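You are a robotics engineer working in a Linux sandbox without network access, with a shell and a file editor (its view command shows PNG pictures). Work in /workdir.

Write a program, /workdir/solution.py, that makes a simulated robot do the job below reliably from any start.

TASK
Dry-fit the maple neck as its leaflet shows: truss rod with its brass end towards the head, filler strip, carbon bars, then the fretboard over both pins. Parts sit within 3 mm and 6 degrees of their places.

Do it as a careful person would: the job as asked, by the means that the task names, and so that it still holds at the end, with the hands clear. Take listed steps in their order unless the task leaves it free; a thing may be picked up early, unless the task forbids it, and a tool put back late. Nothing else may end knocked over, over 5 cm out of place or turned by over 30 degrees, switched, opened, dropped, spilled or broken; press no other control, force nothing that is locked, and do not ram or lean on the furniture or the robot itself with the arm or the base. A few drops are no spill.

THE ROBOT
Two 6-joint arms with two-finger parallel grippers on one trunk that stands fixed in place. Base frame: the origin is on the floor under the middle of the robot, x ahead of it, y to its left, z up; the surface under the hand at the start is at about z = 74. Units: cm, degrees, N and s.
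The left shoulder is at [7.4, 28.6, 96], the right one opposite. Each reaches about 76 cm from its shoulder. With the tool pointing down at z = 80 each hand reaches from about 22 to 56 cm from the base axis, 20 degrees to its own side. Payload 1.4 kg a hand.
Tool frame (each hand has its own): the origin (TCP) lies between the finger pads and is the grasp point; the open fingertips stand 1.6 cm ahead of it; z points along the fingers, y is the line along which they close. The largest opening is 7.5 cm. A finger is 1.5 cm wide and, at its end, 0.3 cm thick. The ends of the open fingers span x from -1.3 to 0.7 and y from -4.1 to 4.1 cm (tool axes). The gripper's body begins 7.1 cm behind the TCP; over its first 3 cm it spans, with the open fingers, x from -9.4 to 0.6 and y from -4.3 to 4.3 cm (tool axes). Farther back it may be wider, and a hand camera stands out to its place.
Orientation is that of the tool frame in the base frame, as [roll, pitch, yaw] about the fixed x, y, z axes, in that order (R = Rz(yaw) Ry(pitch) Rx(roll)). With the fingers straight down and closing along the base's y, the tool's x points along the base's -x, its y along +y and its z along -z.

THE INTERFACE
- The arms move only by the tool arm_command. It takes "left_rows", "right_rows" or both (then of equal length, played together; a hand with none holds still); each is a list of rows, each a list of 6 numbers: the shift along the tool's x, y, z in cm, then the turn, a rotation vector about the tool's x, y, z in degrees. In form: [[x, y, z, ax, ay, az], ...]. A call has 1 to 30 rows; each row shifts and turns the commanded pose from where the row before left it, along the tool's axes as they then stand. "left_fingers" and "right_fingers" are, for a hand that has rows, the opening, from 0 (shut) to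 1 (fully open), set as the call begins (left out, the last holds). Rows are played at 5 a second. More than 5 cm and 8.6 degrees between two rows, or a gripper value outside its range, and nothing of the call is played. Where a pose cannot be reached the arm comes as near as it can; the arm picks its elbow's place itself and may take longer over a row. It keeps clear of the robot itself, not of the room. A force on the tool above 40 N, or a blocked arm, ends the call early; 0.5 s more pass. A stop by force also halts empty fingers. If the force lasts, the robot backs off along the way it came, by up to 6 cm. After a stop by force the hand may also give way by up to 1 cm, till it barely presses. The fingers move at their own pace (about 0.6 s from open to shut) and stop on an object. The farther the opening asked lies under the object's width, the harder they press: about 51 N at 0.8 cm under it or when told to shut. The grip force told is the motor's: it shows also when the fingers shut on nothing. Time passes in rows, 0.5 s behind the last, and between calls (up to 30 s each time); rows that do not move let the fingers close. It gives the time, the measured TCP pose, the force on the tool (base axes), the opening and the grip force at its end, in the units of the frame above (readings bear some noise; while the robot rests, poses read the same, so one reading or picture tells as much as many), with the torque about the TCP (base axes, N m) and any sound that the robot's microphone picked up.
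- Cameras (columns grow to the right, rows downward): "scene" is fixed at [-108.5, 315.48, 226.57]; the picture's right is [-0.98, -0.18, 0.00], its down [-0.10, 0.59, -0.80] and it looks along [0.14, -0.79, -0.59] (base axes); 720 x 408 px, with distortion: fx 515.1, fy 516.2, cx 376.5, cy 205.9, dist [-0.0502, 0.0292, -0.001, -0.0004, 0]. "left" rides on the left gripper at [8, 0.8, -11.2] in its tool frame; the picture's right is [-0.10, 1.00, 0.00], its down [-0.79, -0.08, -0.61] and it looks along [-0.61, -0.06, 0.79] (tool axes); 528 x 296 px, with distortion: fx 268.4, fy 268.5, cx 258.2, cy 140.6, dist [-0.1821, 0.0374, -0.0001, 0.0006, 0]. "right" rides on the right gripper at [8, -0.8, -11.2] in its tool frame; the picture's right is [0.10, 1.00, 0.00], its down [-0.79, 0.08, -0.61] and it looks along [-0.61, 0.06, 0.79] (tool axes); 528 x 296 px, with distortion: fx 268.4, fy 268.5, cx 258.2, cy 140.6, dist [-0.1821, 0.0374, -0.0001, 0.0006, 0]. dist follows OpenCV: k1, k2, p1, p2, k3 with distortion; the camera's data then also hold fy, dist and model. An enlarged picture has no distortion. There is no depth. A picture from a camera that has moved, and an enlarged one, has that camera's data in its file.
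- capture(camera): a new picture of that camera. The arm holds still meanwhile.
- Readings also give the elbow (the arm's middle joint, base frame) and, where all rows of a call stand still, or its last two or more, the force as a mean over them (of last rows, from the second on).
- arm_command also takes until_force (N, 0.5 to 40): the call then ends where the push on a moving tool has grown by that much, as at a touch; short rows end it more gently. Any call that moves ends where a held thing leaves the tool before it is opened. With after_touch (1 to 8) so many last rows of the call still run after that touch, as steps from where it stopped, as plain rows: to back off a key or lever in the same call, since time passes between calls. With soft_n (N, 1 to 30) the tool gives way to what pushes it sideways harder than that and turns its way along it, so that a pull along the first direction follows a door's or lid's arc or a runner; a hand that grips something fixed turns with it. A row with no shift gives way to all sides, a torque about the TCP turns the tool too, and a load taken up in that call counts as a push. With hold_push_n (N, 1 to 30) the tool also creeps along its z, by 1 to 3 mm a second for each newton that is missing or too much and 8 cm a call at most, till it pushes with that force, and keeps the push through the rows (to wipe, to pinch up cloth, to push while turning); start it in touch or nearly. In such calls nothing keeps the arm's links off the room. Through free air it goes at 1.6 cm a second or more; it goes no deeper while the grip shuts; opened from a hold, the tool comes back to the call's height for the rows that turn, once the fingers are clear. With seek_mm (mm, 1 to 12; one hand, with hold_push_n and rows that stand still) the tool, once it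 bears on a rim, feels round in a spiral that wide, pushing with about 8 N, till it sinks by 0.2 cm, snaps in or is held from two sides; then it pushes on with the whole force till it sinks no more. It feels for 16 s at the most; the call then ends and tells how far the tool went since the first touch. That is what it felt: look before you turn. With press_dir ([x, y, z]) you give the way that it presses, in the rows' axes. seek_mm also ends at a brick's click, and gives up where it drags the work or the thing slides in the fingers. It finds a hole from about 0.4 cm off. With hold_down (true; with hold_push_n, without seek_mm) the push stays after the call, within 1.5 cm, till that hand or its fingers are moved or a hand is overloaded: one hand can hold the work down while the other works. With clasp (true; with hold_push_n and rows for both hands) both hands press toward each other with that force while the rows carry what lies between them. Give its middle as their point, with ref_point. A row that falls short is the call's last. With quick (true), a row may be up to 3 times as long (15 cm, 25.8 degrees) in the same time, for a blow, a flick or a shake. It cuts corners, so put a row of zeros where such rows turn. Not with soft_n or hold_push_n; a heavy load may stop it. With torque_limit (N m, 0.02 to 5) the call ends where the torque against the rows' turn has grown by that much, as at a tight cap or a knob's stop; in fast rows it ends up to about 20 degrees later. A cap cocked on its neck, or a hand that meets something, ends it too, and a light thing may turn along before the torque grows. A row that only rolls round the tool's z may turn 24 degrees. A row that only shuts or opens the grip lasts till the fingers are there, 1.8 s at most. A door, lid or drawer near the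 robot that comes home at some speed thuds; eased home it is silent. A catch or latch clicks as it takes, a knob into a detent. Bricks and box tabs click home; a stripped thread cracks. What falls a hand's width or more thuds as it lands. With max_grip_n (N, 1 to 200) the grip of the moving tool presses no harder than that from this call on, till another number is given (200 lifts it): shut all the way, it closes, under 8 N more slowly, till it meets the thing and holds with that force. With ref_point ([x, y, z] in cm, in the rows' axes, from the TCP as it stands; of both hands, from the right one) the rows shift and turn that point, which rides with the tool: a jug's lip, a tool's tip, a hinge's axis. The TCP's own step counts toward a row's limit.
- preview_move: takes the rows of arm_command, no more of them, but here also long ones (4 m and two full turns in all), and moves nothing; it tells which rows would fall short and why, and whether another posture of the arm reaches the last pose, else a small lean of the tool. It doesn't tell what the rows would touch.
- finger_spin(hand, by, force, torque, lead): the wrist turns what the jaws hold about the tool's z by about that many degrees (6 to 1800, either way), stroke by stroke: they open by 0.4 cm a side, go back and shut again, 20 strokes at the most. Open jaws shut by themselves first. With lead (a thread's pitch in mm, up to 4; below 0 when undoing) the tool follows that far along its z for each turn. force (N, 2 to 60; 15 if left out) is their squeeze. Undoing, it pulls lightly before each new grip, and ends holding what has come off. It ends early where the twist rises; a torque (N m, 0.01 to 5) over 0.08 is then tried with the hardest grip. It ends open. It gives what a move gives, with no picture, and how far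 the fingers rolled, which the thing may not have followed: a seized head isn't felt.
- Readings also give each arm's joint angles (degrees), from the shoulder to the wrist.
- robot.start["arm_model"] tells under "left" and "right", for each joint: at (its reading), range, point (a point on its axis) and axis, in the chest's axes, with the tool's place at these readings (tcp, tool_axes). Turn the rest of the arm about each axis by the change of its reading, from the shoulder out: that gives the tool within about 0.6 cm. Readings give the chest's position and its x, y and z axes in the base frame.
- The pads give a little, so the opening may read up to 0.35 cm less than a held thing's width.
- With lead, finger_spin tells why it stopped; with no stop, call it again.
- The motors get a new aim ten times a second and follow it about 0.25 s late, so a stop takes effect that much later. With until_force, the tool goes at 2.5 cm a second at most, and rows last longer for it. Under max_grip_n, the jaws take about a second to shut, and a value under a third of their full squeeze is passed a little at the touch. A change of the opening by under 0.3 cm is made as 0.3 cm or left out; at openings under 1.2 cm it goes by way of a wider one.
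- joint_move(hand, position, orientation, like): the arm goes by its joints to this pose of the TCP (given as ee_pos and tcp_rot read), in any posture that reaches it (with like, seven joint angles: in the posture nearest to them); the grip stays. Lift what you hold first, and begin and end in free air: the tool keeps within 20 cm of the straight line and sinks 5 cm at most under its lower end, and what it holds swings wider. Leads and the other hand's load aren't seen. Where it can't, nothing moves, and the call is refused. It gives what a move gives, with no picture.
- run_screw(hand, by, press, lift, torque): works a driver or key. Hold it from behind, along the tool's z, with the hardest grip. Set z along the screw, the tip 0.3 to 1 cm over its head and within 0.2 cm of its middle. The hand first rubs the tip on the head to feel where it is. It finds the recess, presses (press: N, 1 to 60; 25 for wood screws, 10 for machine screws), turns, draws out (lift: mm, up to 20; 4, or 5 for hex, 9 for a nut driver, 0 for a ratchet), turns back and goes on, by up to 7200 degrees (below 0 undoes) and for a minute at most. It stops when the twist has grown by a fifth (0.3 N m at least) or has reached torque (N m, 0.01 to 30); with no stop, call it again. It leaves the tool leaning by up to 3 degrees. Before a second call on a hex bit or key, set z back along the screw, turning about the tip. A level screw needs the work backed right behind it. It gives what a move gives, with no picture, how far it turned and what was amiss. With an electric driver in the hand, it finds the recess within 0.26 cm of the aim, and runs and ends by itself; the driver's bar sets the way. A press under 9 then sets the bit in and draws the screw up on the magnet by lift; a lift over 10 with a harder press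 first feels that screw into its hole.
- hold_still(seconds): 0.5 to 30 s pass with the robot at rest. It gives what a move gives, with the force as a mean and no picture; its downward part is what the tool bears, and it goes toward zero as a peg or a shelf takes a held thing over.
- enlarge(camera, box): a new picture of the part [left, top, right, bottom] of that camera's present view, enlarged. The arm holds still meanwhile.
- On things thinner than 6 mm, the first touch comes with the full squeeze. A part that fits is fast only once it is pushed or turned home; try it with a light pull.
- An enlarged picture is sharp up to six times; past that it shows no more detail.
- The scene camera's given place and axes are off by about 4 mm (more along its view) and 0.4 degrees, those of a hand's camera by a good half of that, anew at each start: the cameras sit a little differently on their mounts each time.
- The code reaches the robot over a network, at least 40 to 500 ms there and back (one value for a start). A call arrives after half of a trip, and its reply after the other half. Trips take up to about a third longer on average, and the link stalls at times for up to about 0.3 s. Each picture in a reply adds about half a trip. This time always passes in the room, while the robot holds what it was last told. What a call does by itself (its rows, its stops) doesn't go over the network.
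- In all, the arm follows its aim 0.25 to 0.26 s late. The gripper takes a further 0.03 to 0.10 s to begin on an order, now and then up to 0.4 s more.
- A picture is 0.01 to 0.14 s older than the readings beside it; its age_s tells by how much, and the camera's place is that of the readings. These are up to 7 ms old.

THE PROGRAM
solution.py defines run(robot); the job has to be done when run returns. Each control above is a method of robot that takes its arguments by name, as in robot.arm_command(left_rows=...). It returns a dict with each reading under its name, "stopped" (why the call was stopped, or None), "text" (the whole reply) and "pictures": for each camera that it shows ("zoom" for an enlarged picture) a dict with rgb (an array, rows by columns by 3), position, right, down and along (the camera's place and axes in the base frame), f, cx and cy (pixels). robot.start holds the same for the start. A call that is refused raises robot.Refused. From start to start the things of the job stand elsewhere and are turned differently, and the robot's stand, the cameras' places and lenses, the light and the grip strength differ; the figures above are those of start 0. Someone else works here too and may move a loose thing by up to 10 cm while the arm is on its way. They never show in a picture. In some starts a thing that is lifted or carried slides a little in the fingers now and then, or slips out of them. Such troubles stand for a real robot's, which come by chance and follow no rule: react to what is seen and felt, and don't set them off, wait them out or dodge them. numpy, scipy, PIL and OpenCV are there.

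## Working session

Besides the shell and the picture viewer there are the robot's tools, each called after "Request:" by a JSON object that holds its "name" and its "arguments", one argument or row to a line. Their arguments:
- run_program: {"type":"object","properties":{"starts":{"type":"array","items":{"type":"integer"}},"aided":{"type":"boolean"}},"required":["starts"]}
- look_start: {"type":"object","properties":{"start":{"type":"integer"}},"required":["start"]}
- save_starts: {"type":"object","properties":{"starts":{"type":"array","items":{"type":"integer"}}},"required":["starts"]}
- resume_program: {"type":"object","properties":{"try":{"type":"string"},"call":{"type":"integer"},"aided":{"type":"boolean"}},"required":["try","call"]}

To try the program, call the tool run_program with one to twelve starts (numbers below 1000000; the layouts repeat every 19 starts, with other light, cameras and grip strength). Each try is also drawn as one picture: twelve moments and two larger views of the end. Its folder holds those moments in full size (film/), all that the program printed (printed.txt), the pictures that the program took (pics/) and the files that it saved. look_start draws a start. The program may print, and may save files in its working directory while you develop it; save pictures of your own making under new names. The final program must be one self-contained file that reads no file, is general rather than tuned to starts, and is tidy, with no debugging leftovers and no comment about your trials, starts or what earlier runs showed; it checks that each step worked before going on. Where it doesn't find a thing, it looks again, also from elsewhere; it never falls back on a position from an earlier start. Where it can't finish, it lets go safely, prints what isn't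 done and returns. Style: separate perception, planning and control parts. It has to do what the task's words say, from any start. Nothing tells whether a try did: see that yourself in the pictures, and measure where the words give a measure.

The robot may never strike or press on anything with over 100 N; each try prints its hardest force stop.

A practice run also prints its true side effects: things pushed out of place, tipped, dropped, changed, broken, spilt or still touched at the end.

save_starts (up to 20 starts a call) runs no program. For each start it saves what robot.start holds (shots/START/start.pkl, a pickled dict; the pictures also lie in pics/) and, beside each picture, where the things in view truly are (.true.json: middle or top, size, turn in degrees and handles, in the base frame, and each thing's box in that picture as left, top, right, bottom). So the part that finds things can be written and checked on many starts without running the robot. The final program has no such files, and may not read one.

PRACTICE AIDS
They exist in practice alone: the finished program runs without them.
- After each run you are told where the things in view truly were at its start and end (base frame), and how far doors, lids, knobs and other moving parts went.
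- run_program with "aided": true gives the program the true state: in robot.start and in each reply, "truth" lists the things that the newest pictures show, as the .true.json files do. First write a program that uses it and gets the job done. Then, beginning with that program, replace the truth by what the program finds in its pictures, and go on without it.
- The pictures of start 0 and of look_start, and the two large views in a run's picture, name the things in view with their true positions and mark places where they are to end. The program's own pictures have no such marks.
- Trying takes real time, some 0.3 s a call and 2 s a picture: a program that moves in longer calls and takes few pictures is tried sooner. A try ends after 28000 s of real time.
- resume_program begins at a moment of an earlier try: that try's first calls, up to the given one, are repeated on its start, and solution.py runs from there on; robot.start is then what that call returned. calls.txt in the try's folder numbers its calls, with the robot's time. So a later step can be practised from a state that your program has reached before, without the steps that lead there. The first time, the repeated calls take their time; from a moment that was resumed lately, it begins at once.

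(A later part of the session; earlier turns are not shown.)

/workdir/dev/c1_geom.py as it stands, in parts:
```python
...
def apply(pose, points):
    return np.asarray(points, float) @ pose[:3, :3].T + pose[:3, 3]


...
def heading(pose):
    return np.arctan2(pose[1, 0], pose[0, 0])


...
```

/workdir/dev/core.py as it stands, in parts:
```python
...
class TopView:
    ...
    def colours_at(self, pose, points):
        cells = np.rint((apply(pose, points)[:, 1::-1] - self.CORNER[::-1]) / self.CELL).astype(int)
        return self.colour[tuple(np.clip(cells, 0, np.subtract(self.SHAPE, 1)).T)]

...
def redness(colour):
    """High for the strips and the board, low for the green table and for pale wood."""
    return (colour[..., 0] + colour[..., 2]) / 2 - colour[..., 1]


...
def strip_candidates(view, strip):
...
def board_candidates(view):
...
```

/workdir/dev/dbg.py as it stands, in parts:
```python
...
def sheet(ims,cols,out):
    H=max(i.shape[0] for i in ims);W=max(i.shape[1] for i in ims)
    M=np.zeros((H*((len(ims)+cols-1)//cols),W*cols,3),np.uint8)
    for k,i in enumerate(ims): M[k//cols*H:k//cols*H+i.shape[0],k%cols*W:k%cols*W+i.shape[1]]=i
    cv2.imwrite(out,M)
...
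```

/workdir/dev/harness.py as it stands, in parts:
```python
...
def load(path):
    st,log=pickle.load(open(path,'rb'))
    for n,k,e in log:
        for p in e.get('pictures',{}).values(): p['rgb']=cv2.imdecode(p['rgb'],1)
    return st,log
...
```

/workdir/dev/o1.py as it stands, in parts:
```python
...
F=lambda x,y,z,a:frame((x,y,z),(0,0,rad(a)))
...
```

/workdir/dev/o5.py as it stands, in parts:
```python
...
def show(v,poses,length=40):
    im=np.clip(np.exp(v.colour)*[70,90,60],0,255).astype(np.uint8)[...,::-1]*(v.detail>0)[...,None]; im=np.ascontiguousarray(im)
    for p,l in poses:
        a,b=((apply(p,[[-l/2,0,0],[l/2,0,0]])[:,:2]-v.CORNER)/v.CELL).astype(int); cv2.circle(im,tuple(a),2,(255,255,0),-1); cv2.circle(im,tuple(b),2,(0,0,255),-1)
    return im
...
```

Request:
{"name": "run_program", "arguments": {
  "starts": [0,1,4,5],
  "aided": true
}}

```text
start 0: the program ran to its end; ended at 22 s after 14 calls; force stops 0; side effects: none; picture: runs/008_start0/film.png
truly, at the start (base frame, cm): truss rod middle [30.7, -10.5, 75.7], turned -96.0 degrees; mahogany filler strip middle [24.7, -9.8, 75.5], turned -96.0 degrees; carbon bar middle [27.7, -10.3, 75.7], turned -96.0 degrees; carbon bar middle [33.6, -11.7, 75.7], turned -96.0 degrees; slotted fretboard middle [56.1, 0.8, 75.5], turned -87.0 degrees; strip rest middle [29.2, -10.0, 74.7], turned -96.0 degrees; tuner bushing middle [26.5, 35.5, 75.6], turned -5.0 degrees; fretboard rest middle [56.1, 0.8, 74.6], turned -87.0 degrees; tuner bushing middle [26.5, 38.7, 75.6], turned -22.0 degrees; tuner bushing middle [26.5, 41.9, 75.6], turned -39.0 degrees; bushing block middle [26.5, 43.5, 74.8], turned -90.0 degrees; slotted bone nut middle [31.8, 43.5, 74.5], turned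 -86.0 degrees
truly, at the end (base frame, cm): truss rod middle [30.7, -10.5, 75.7], turned -96.0 degrees; carbon bar middle [27.7, -10.3, 75.7], turned -96.0 degrees; carbon bar middle [33.6, -11.7, 75.7], turned -96.0 degrees; slotted fretboard middle [56.1, 0.8, 75.5], turned -87.0 degrees; fretboard rest middle [56.1, 0.8, 74.6], turned -87.0 degrees; strip rest middle [29.2, -10.0, 74.7], turned -96.0 degrees; neck leaflet middle [72.6, -6.2, 87.3], turned -90.0 degrees
   go l 2s [ 31.1  14.9 101.7] dq [-10.3 -21.2  18.1 -16.2  12.6 -11.9] eq [-0.06  0.05 -0.07  0.22 -0.22  0.01] e [-0.07  0.01 -0.01] F [1.9, -2.0, 1.2] gap 7.5
   pic 1 l z2.8 fing 80/0.99
   pic 2 l z1.0 fing 46/1.00
   go r 4s [ 31.2 -14.9 101.7] dq [ 20.3 -14.5   4.4 -10.5  12.6  18.4] eq [-0.1  -0.14  0.18 -0.15 -0.33 -0.19] e [-0.04  0.01 -0.02] F [2.3, 0.8, 0.0] gap 7.5
   pic 3 r z2.8 fing 80/0.98
   pic 4 r z1.0 fing 47/1.00 neck 258/0.98 |neck [-4.17  0.93 -0.44] [-1.2  -1.45 -0.89] |neck [ 1.15  0.08 -1.59] [-3.98 -2.86 -1.89] |fing [-0.19  0.13  0.29] [ 0.06  0.02 -0.2 ] |fing [-0.08  0.09  0.31] [ 0.01  0.07 -0.05]
[  4.5] neck [44.49  0.23 77.3 ] -89.18912984799289
   go l 13s [24.5  9.8 99. ] dq [  9.3   7.8  -2.6   9.9 -10.   11.2] eq [-0.22  0.53 -0.08 -0.12  0.    0.05] e [ 0.16 -0.01 -0.2 ] F [-1.1, 3.4, -2.3] gap 7.5
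   pic 5 l z1.0 neck 189/0.93 |neck [ 0.24 -0.26 -0.27] [-0.23 -0.5  -0.5 ]
   go r 15s [ 25.1 -11.5  97.9] dq [ 7.  10.7 -3.1 12.5 -7.3 12.6] eq [-0.06  0.33  0.02 -0.2  -0.04  0.09] e [ 0.08  0.05 -0.16] F [-2.0, -2.2, -1.2] gap 7.5
   pic 6 r z1.0 neck 186/1.00
   go l 18s [46.8 10.2 98.2] dq [-17.2  33.3 -43.3  -1.3   2.2 -19.8] eq [ 0.09  0.04  0.12 -0.93  0.02  0.  ] e [ 0.29 -0.21 -0.04] F [-6.2, 1.8, -2.9] gap 7.5
   pic 7 l z1.0 neck 50/0.94 |neck [-0.04  0.   -0.42] [-0.45  0.26  0.05]
   go r 21s [ 46.4 -10.9  97.1] dq [-14.7  37.9 -52.9   4.6   3.6 -15.5] eq [ 0.03 -0.47  0.8   0.23 -0.01  0.24] e [-0.34 -0.11 -0.  ] F [-4.2, -2.7, -2.1] gap 7.5
   pic 8 r z1.0 neck 33/1.00 |neck [ 0.03  0.03 -0.13] [-0.15 -0.15 -0.29]
[ 21.4] neck [44.03  0.92 77.3 ] -87.90892264469383
real 33 sim 21.4 at 00:37:06

start 1: the program ran to its end; ended at 26 s after 10 calls; force stops 0; side effects: none; picture: runs/008_start1/film.png
truly, at the start (base frame, cm): truss rod middle [31.2, -19.8, 75.7], turned -137.0 degrees; mahogany filler strip middle [27.1, -15.4, 75.5], turned -137.0 degrees; carbon bar middle [29.1, -17.7, 75.7], turned -137.0 degrees; carbon bar middle [32.6, -22.6, 75.7], turned -137.0 degrees; slotted fretboard middle [44.4, -41.7, 75.5], turned -135.0 degrees; fretboard rest middle [44.4, -41.7, 74.6], turned -135.0 degrees; strip rest middle [30.4, -18.5, 74.7], turned -137.0 degrees; neck leaflet middle [57.5, -50.6, 87.3], turned -134.0 degrees; tuner bushing middle [50.9, 6.4, 75.6], turned -50.0 degrees; tuner bushing middle [53.2, 8.6, 75.6], turned -67.0 degrees; tuner bushing middle [55.4, 10.9, 75.6], turned -84.0 degrees; bushing block middle [56.6, 12.0, 74.8], turned -135.0 degrees; tuner bushing middle [57.7, 13.2,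 75.6], turned -101.0 degrees; slotted bone nut middle [60.3, 8.3, 74.5], turned -131.0 degrees; tuner bushing middle [60.0, 15.4, 75.6], turned -118.0 degrees
truly, at the end (base frame, cm): truss rod middle [31.2, -19.8, 75.7], turned -137.0 degrees; mahogany filler strip middle [27.1, -15.4, 75.5], turned -137.0 degrees; carbon bar middle [29.1, -17.7, 75.7], turned -137.0 degrees; carbon bar middle [32.6, -22.6, 75.7], turned -137.0 degrees; slotted fretboard middle [44.4, -41.7, 75.5], turned -135.0 degrees; fretboard rest middle [44.4, -41.7, 74.6], turned -135.0 degrees; neck leaflet middle [57.5, -50.6, 87.3], turned -134.0 degrees; strip rest middle [30.4, -18.5, 74.7], turned -137.0 degrees; tuner bushing middle [50.9, 6.4, 75.6], turned -50.0 degrees; tuner bushing middle [53.2, 8.6, 75.6], turned -67.0 degrees; tuner bushing middle [55.4, 10.9, 75.6], turned -84.0 degrees; bushing block middle [56.6, 12.0, 74.8], turned -135.0 degrees; tuner bushing middle [57.7, 13.2, 75.6], turned -101.0 degrees; tuner bushing middle [60.0, 15.4, 75.6], turned -118.0 degrees; slotted bone nut middle [60.3, 8.3, 74.5], turned -131.0 degrees; tuner bushing middle [62.2, 17.7, 75.6], turned -135.0 degrees
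   go l 3s [ 31.2  15.  101.8] dq [-20.5 -42.   43.8 -21.2  11.5 -22.1] eq [-0.19 -0.06 -0.09  0.16 -0.14 -0.33] e [-0.01  0.1   0.06] F [2.8, -2.0, 2.5] gap 7.51
   pic 1 l z2.8 fing 80/0.93
   pic 2 l z1.0 fing 48/0.98
   go r 7s [ 31.1 -14.8 101.7] dq [ 54.2 -15.2   5.4  -9.8  11.1  52. ] eq [0.16 0.02 0.03 0.07 0.05 0.2 ] e [-0.07  0.05 -0.03] F [3.7, 0.9, 1.6] gap 7.51
   pic 3 r z2.8 fing 79/0.95
   pic 4 r z1.0 fing 48/1.00 |neck [3.7  0.46 0.16] [-0.94  0.16  0.39] |neck [ 0.02 -0.33  0.02] [ 0.   -0.91  2.53]
[  7.3] neck [ 38.14 -30.79  77.3 ] -133.7117083679143
   go r 20s [ 17.  -24.3  99.1] dq [-19.3 -26.3  22.7  20.7  -8.5  28.9] eq [ 0.06 -0.26  0.22 -0.39  0.11 -0.08] e [ 0.07 -0.   -0.06] F [1.0, 1.1, 1.4] gap 7.51
   pic 5 r z1.0 neck 182/1.00 |neck [-0.15  0.03 -0.28] [ 0.88  0.44 -0.02]
   go r 26s [ 32.7 -39.8  98. ] dq [-34.3  29.3 -18.  -23.4   2.3 -35.1] eq [-0.27  0.36 -0.02  0.54 -0.1  -0.47] e [-0.25 -0.05 -0.18] F [-3.5, 2.4, -1.6] gap 7.51
   pic 6 r z1.0 neck 52/1.00 |neck [ 0.86  0.33 -0.47] [ 0.54 -0.28  0.08]
[ 25.5] neck [ 36.91 -31.25  77.3 ] -134.81689663334257
real 40 sim 25.5 at 00:37:14

start 4: the program ran to its end; ended at 21 s after 12 calls; force stops 0; side effects: none; picture: runs/008_start4/film.png
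truly, at the start (base frame, cm): truss rod middle [39.5, -3.1, 75.7], turned -40.0 degrees; mahogany filler strip middle [35.6, -7.7, 75.5], turned -40.0 degrees; carbon bar middle [37.6, -5.5, 75.7], turned -40.0 degrees; carbon bar middle [42.0, -1.4, 75.7], turned -40.0 degrees; slotted fretboard middle [46.4, 25.9, 75.5], turned -48.0 degrees; strip rest middle [38.2, -4.1, 74.7], turned -40.0 degrees; fretboard rest middle [46.4, 25.9, 74.6], turned -48.0 degrees; neck leaflet middle [61.3, 33.3, 87.3], turned -44.0 degrees
truly, at the end (base frame, cm): truss rod middle [39.5, -3.1, 75.7], turned -40.0 degrees; mahogany filler strip middle [35.6, -7.7, 75.5], turned -40.0 degrees; carbon bar middle [37.6, -5.5, 75.7], turned -40.0 degrees; carbon bar middle [42.0, -1.4, 75.7], turned -40.0 degrees; slotted fretboard middle [46.4, 25.9, 75.5], turned -48.0 degrees; strip rest middle [38.2, -4.1, 74.7], turned -40.0 degrees; fretboard rest middle [46.4, 25.9, 74.6], turned -48.0 degrees; neck leaflet middle [61.3, 33.3, 87.3], turned -44.0 degrees; bushing block middle [-5.0, 35.4, 74.8], turned -45.0 degrees
   go l 2s [ 31.2  14.9 101.7] dq [ 18.7 -16.5   7.1 -10.2  12.8  16.7] eq [-0.11  0.18 -0.07  0.09 -0.01 -0.04] e [ 0.03  0.05 -0.06] F [3.8, -0.5, 1.1] gap 7.5
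   pic 1 l z2.8 fing 80/1.00
   pic 2 l z1.0 fing 48/0.99
   go r 4s [ 31.2 -14.9 101.8] dq [  3.5 -18.9   9.9 -10.4  12.5   1.6] eq [-0.02  0.23 -0.45  0.5  -0.08  0.16] e [-0.03  0.01  0.08] F [3.1, 1.8, 1.1] gap 7.5
   pic 3 r z2.8 fing 80/0.95
   pic 4 r z1.0 fing 49/1.00 |neck [ 0.01 -2.03  0.45] [1.34 0.61 0.74] |neck [ 0.12 -0.13  0.3 ] [ 2.05 -0.1  -2.  ] |fing [-0.14 -0.18  0.18] [ 0.01 -0.02 -0.01] |fing [ 0.13  0.04 -0.25] [-0.16  0.01  0.21]
[  4.4] neck [37.88 17.15 77.3 ] -46.18340203647549
   go l 14s [17.1 10.7 99.2] dq [20.6 -8.  11.3 15.5 -5.3 64.6] eq [ 0.28 -0.04 -0.07  0.04  0.12  0.42] e [-0.04 -0.06  0.04] F [2.9, -1.0, -0.5] gap 7.5
   pic 5 l z1.0 neck 196/0.93 |neck [ 0.89 -1.17 -0.65] [ 0.87 -0.94 -0.59]
   go r 18s [ 30.8  -3.1 100. ] dq [ 13.4  29.3 -31.4  14.2 -12.2 -28.3] eq [ 0.01 -0.13  0.41 -0.37  0.06  0.15] e [ 0.   0.  -0.1] F [-2.7, -4.5, -2.7] gap 7.5
   pic 6 r z1.0 neck 181/1.00 |neck [-0.02  0.33 -0.81] [0.52 0.66 0.1 ]
   go l 21s [32.6 26.1 97.5] dq [-43.1   7.8  -3.  -15.5   8.4 -46.1] eq [-0.18  0.06  0.31  0.08  0.03 -0.22] e [-0.16  0.14 -0.18] F [-3.1, 0.0, -1.0] gap 7.5
   pic 7 l z1.0 neck 48/0.97
[ 20.6] neck [36.63 16.71 77.3 ] -44.7841177388174
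real 35 sim 20.6 at 00:37:09

start 5: the program ran to its end; ended at 15 s after 10 calls; force stops 0; side effects: none; picture: runs/008_start5/film.png
truly, at the start (base frame, cm): truss rod middle [40.7, -17.2, 75.7], turned -83.0 degrees; mahogany filler strip middle [34.7, -17.9, 75.5], turned -83.0 degrees; carbon bar middle [37.7, -17.6, 75.7], turned -83.0 degrees; carbon bar middle [43.8, -17.6, 75.7], turned -83.0 degrees; slotted fretboard middle [65.0, -15.0, 75.5], turned -91.0 degrees; strip rest middle [39.2, -17.0, 74.7], turned -83.0 degrees; tuner bushing middle [36.5, 25.5, 75.6], turned -5.0 degrees; tuner bushing middle [36.5, 28.7, 75.6], turned -22.0 degrees; tuner bushing middle [36.5, 31.9, 75.6], turned -39.0 degrees; fretboard rest middle [65.0, -15.0, 74.6], turned -91.0 degrees; bushing block middle [36.5, 33.5, 74.8], turned -90.0 degrees; tuner bushing middle [36.5, 35.1, 75.6], turned -56.0 degrees; slotted bone nut middle [41.8, 33.5, 74.5], turned -86.0 degrees
truly, at the end (base frame, cm): truss rod middle [40.7, -17.2, 75.7], turned -83.0 degrees; mahogany filler strip middle [34.7, -17.9, 75.5], turned -83.0 degrees; carbon bar middle [37.7, -17.6, 75.7], turned -83.0 degrees; carbon bar middle [43.8, -17.6, 75.7], turned -83.0 degrees; slotted fretboard middle [65.0, -15.0, 75.5], turned -91.0 degrees; strip rest middle [39.2, -17.0, 74.7], turned -83.0 degrees; tuner bushing middle [36.5, 25.5, 75.6], turned -5.0 degrees; tuner bushing middle [36.5, 28.7, 75.6], turned -22.0 degrees; tuner bushing middle [36.5, 31.9, 75.6], turned -39.0 degrees; bushing block middle [36.5, 33.5, 74.8], turned -90.0 degrees; tuner bushing middle [36.5, 35.1, 75.6], turned -56.0 degrees; slotted bone nut middle [41.8, 33.5,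 74.5], turned -86.0 degrees; tuner bushing middle [36.5, 38.3, 75.6], turned -73.0 degrees; fretboard rest middle [65.0, -15.0, 74.6], turned -91.0 degrees; tuner bushing middle [36.5, 41.5, 75.6], turned -90.0 degrees
   go l 2s [ 31.1  14.9 101.9] dq [-16.5 -33.5  30.2 -16.4  11.2 -18.1] eq [ 0.03 -0.29 -0.11  0.16 -0.17 -0.28] e [-0.08 -0.    0.18] F [2.7, -3.2, 2.4] gap 7.51
   pic 1 l z2.8 fing 80/0.98
   pic 2 l z1.0 fing 47/1.00
   go r 5s [ 31.1 -14.9 101.6] dq [ 22.7 -11.1   0.6  -9.4  12.6  20.9] eq [ 0.26 -0.25  0.43 -0.22  0.17 -0.02] e [-0.12  0.02 -0.08] F [1.0, 0.3, 0.9] gap 7.51
   pic 3 r z2.8 fing 80/0.97
   pic 4 r z1.0 fing 50/0.97 |neck [-4.83  2.46 -0.5 ] [-2.68 -1.4  -1.97] |neck [-1.91  1.03 -0.96] [-1.9   4.37 -2.22] |fing [-0.17 -0.13  0.26] [-0.1   0.    0.15] |fing [ 0.42 -0.07 -0.49] [-0.16  0.02  0.14]
[  4.9] neck [ 54.43 -10.63  77.3 ] -89.21307199283503
   go l 12s [31.2  6.8 97.1] dq [ 10.2  21.5 -14.4   6.2   0.1  15. ] eq [-0.07 -0.29  1.04 -0.55  0.4  -0.09] e [-0.04  0.27 -0.29] F [-1.3, 3.2, -1.8] gap 7.51
   pic 5 l z1.0 neck 207/0.93 |neck [ 0.18 -0.07 -0.24] [-0.23  0.11 -0.29]
   go r 15s [ 33.5 -21.7  99.8] dq [-18.2  15.5 -12.8  14.1 -11.  -17.2] eq [ 0.05 -0.05  0.37 -0.06  0.13  0.22] e [-0.11 -0.03 -0.13] F [-2.5, -0.4, -1.1] gap 7.51
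   pic 6 r z1.0 neck 183/1.00 |neck [-0.62  0.24 -1.12] [ 0.18 -0.44 -0.25]
[ 14.8] neck [ 54.   -10.49  77.3 ] -89.74751216508622
real 30 sim 14.8 at 00:37:04
```

```bash
cd /workdir; cat > dev/o6.py <<'E'
from o5 import *
import glob
ims=[]
for d in sorted(glob.glob(f'runs/{sys.argv[1]}_start*')):
    V=pickle.load(open(d+'/views.pkl','rb')); P=[]; print(d)
    for b,kind in((rod,'rod'),(fil,'filler'),(b1,'bar')):
        b.kind=kind
        for p in strip_candidates(V[0],b): P.append((p,b.length)); print(' ',kind,p[:2,3],np.degrees(heading(p)).round(),np.median(V[0].colours_at(p,np.linspace(-16,16,60)[:,None]*X_AXIS),0))
    Q=[(p,46) for p in board_candidates(V[1])]
    for p,_ in Q: print('  board',p[:2,3],np.degrees(heading(p)).round())
    ims+=[show(V[0],P)[30:530],show(V[1],Q)[30:530]]
sheet(ims,4,'v/a.png')
E
python3 dev/o6.py 008
```

```text
runs/008_start0
  rod [31.34 -8.46] -95.0 [-0.61 -0.34  0.37]
  filler [25.29 -9.14] 86.0 [ 0.03 -0.59 -0.59]
  bar [25.44 -7.31] 86.0 [ 0.01 -0.52 -0.53]
  bar [ 34.12 -11.22] 86.0 [-0.63 -0.79 -0.65]
  bar [ 28.66 -10.33] 86.0 [-0.07 -0.41 -0.46]
  board [55.98  2.08] -86.0
runs/008_start1
  rod [ 33.56 -16.91] 45.0 [-0.33 -0.09  0.54]
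  filler [ 26.89 -14.79] 45.0 [ 0.36 -0.2  -0.27]
  bar [ 32.42 -22.27] 45.0 [-0.57 -0.69 -0.56]
  board [ 42.81 -41.52] -134.0
runs/008_start4
  rod [37.69 -2.92] -41.0 [-0.44 -0.14  0.55]
  bar [36.05 -9.09] 140.0 [ 0.1  -0.32 -0.35]
  bar [40.68 -1.55] 140.0 [-0.52 -0.68 -0.53]
  board [44.41 25.4 ] -48.0
runs/008_start5
  rod [ 40.83 -17.07] -83.0 [-0.36 -0.15  0.47]
  filler [ 34.72 -18.18] 96.0 [ 0.16 -0.44 -0.51]
  bar [ 43.97 -18.05] 98.0 [-0.52 -0.66 -0.53]
```

View /workdir/v/a.png

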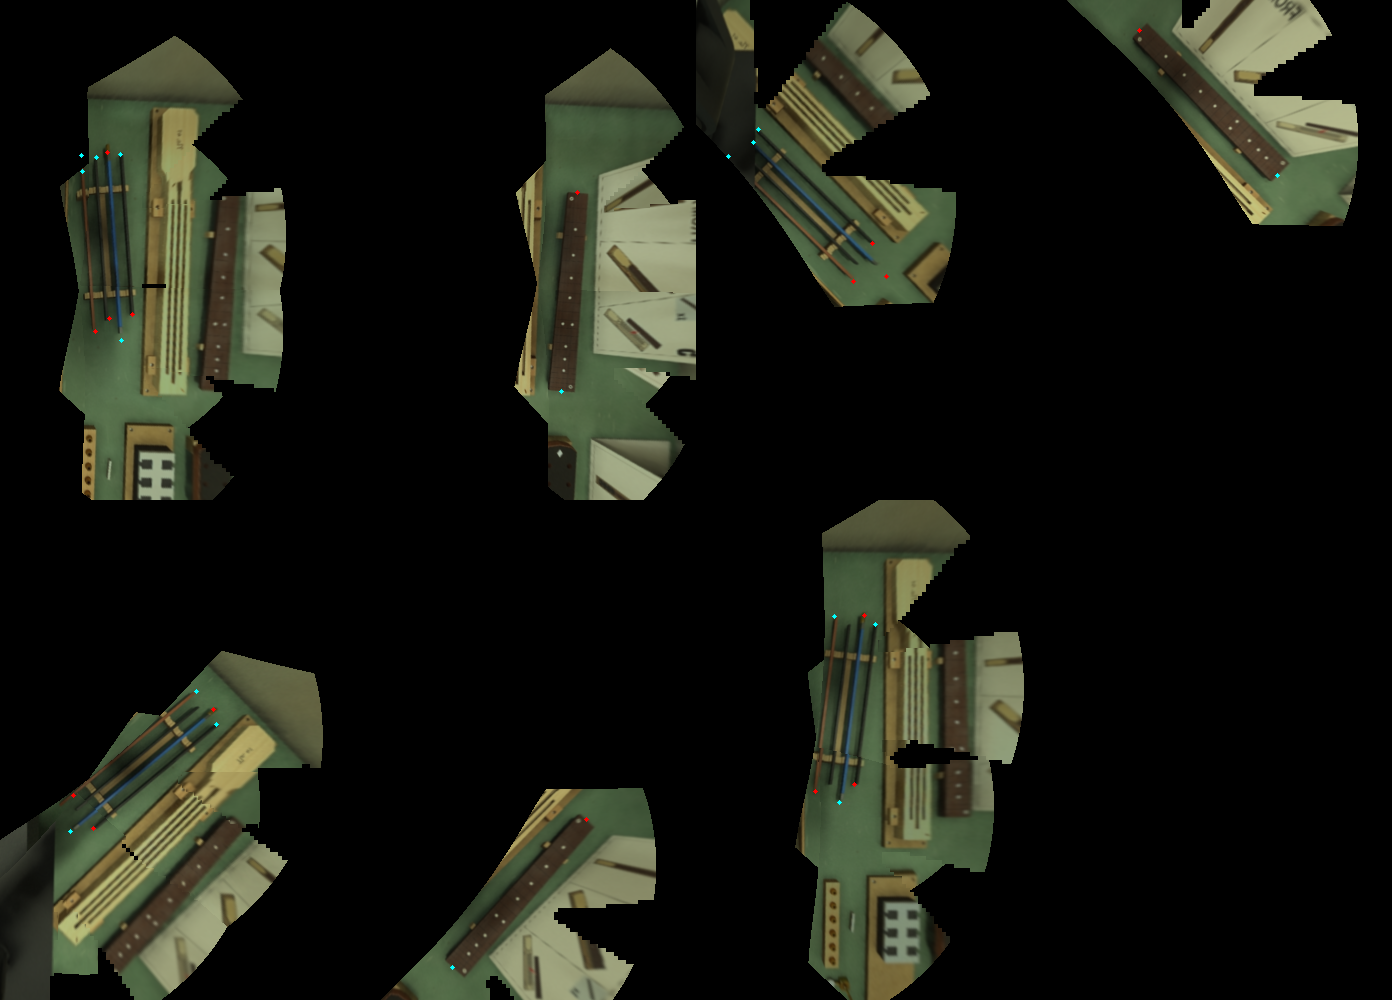

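```bash
cd /workdir; cat > dev/o7.py <<'E'
from o5 import *
ims=[]
for s,c,a in((0,(29.5,-10),-95),(5,(39,-17),-83),(4,(37.5,-4),-40)):
    v=pickle.load(open(f'runs/008_start{s}/views.pkl','rb'))[0]
    X,Y=np.meshgrid(np.arange(-25,25,.115),np.arange(-8,8,.115)); P=apply(F(*c,0,a),np.dstack([X,Y,0*X])); u=((P[...,:2]-v.CORNER)/v.CELL).astype(np.float32)
    C=cv2.remap(v.colour,u,None,cv2.INTER_LINEAR); g=lambda f,lo,hi:cv2.applyColorMap(np.clip((f-lo)/(hi-lo)*255,0,255).astype(np.uint8),cv2.COLORMAP_TURBO)
    ims+=[np.clip(np.exp(C)*[90,120,80],0,255).astype(np.uint8)[...,::-1],g(redness(C),-.1,.4),g(C[...,1],-1,.6),g(C[...,0]-C[...,1],-.4,.8)]
sheet([ims[4*j+i] for i in range(4) for j in range(3)],3,'v/a.png')
E
python3 dev/o7.py
```

```text
(no output)
```

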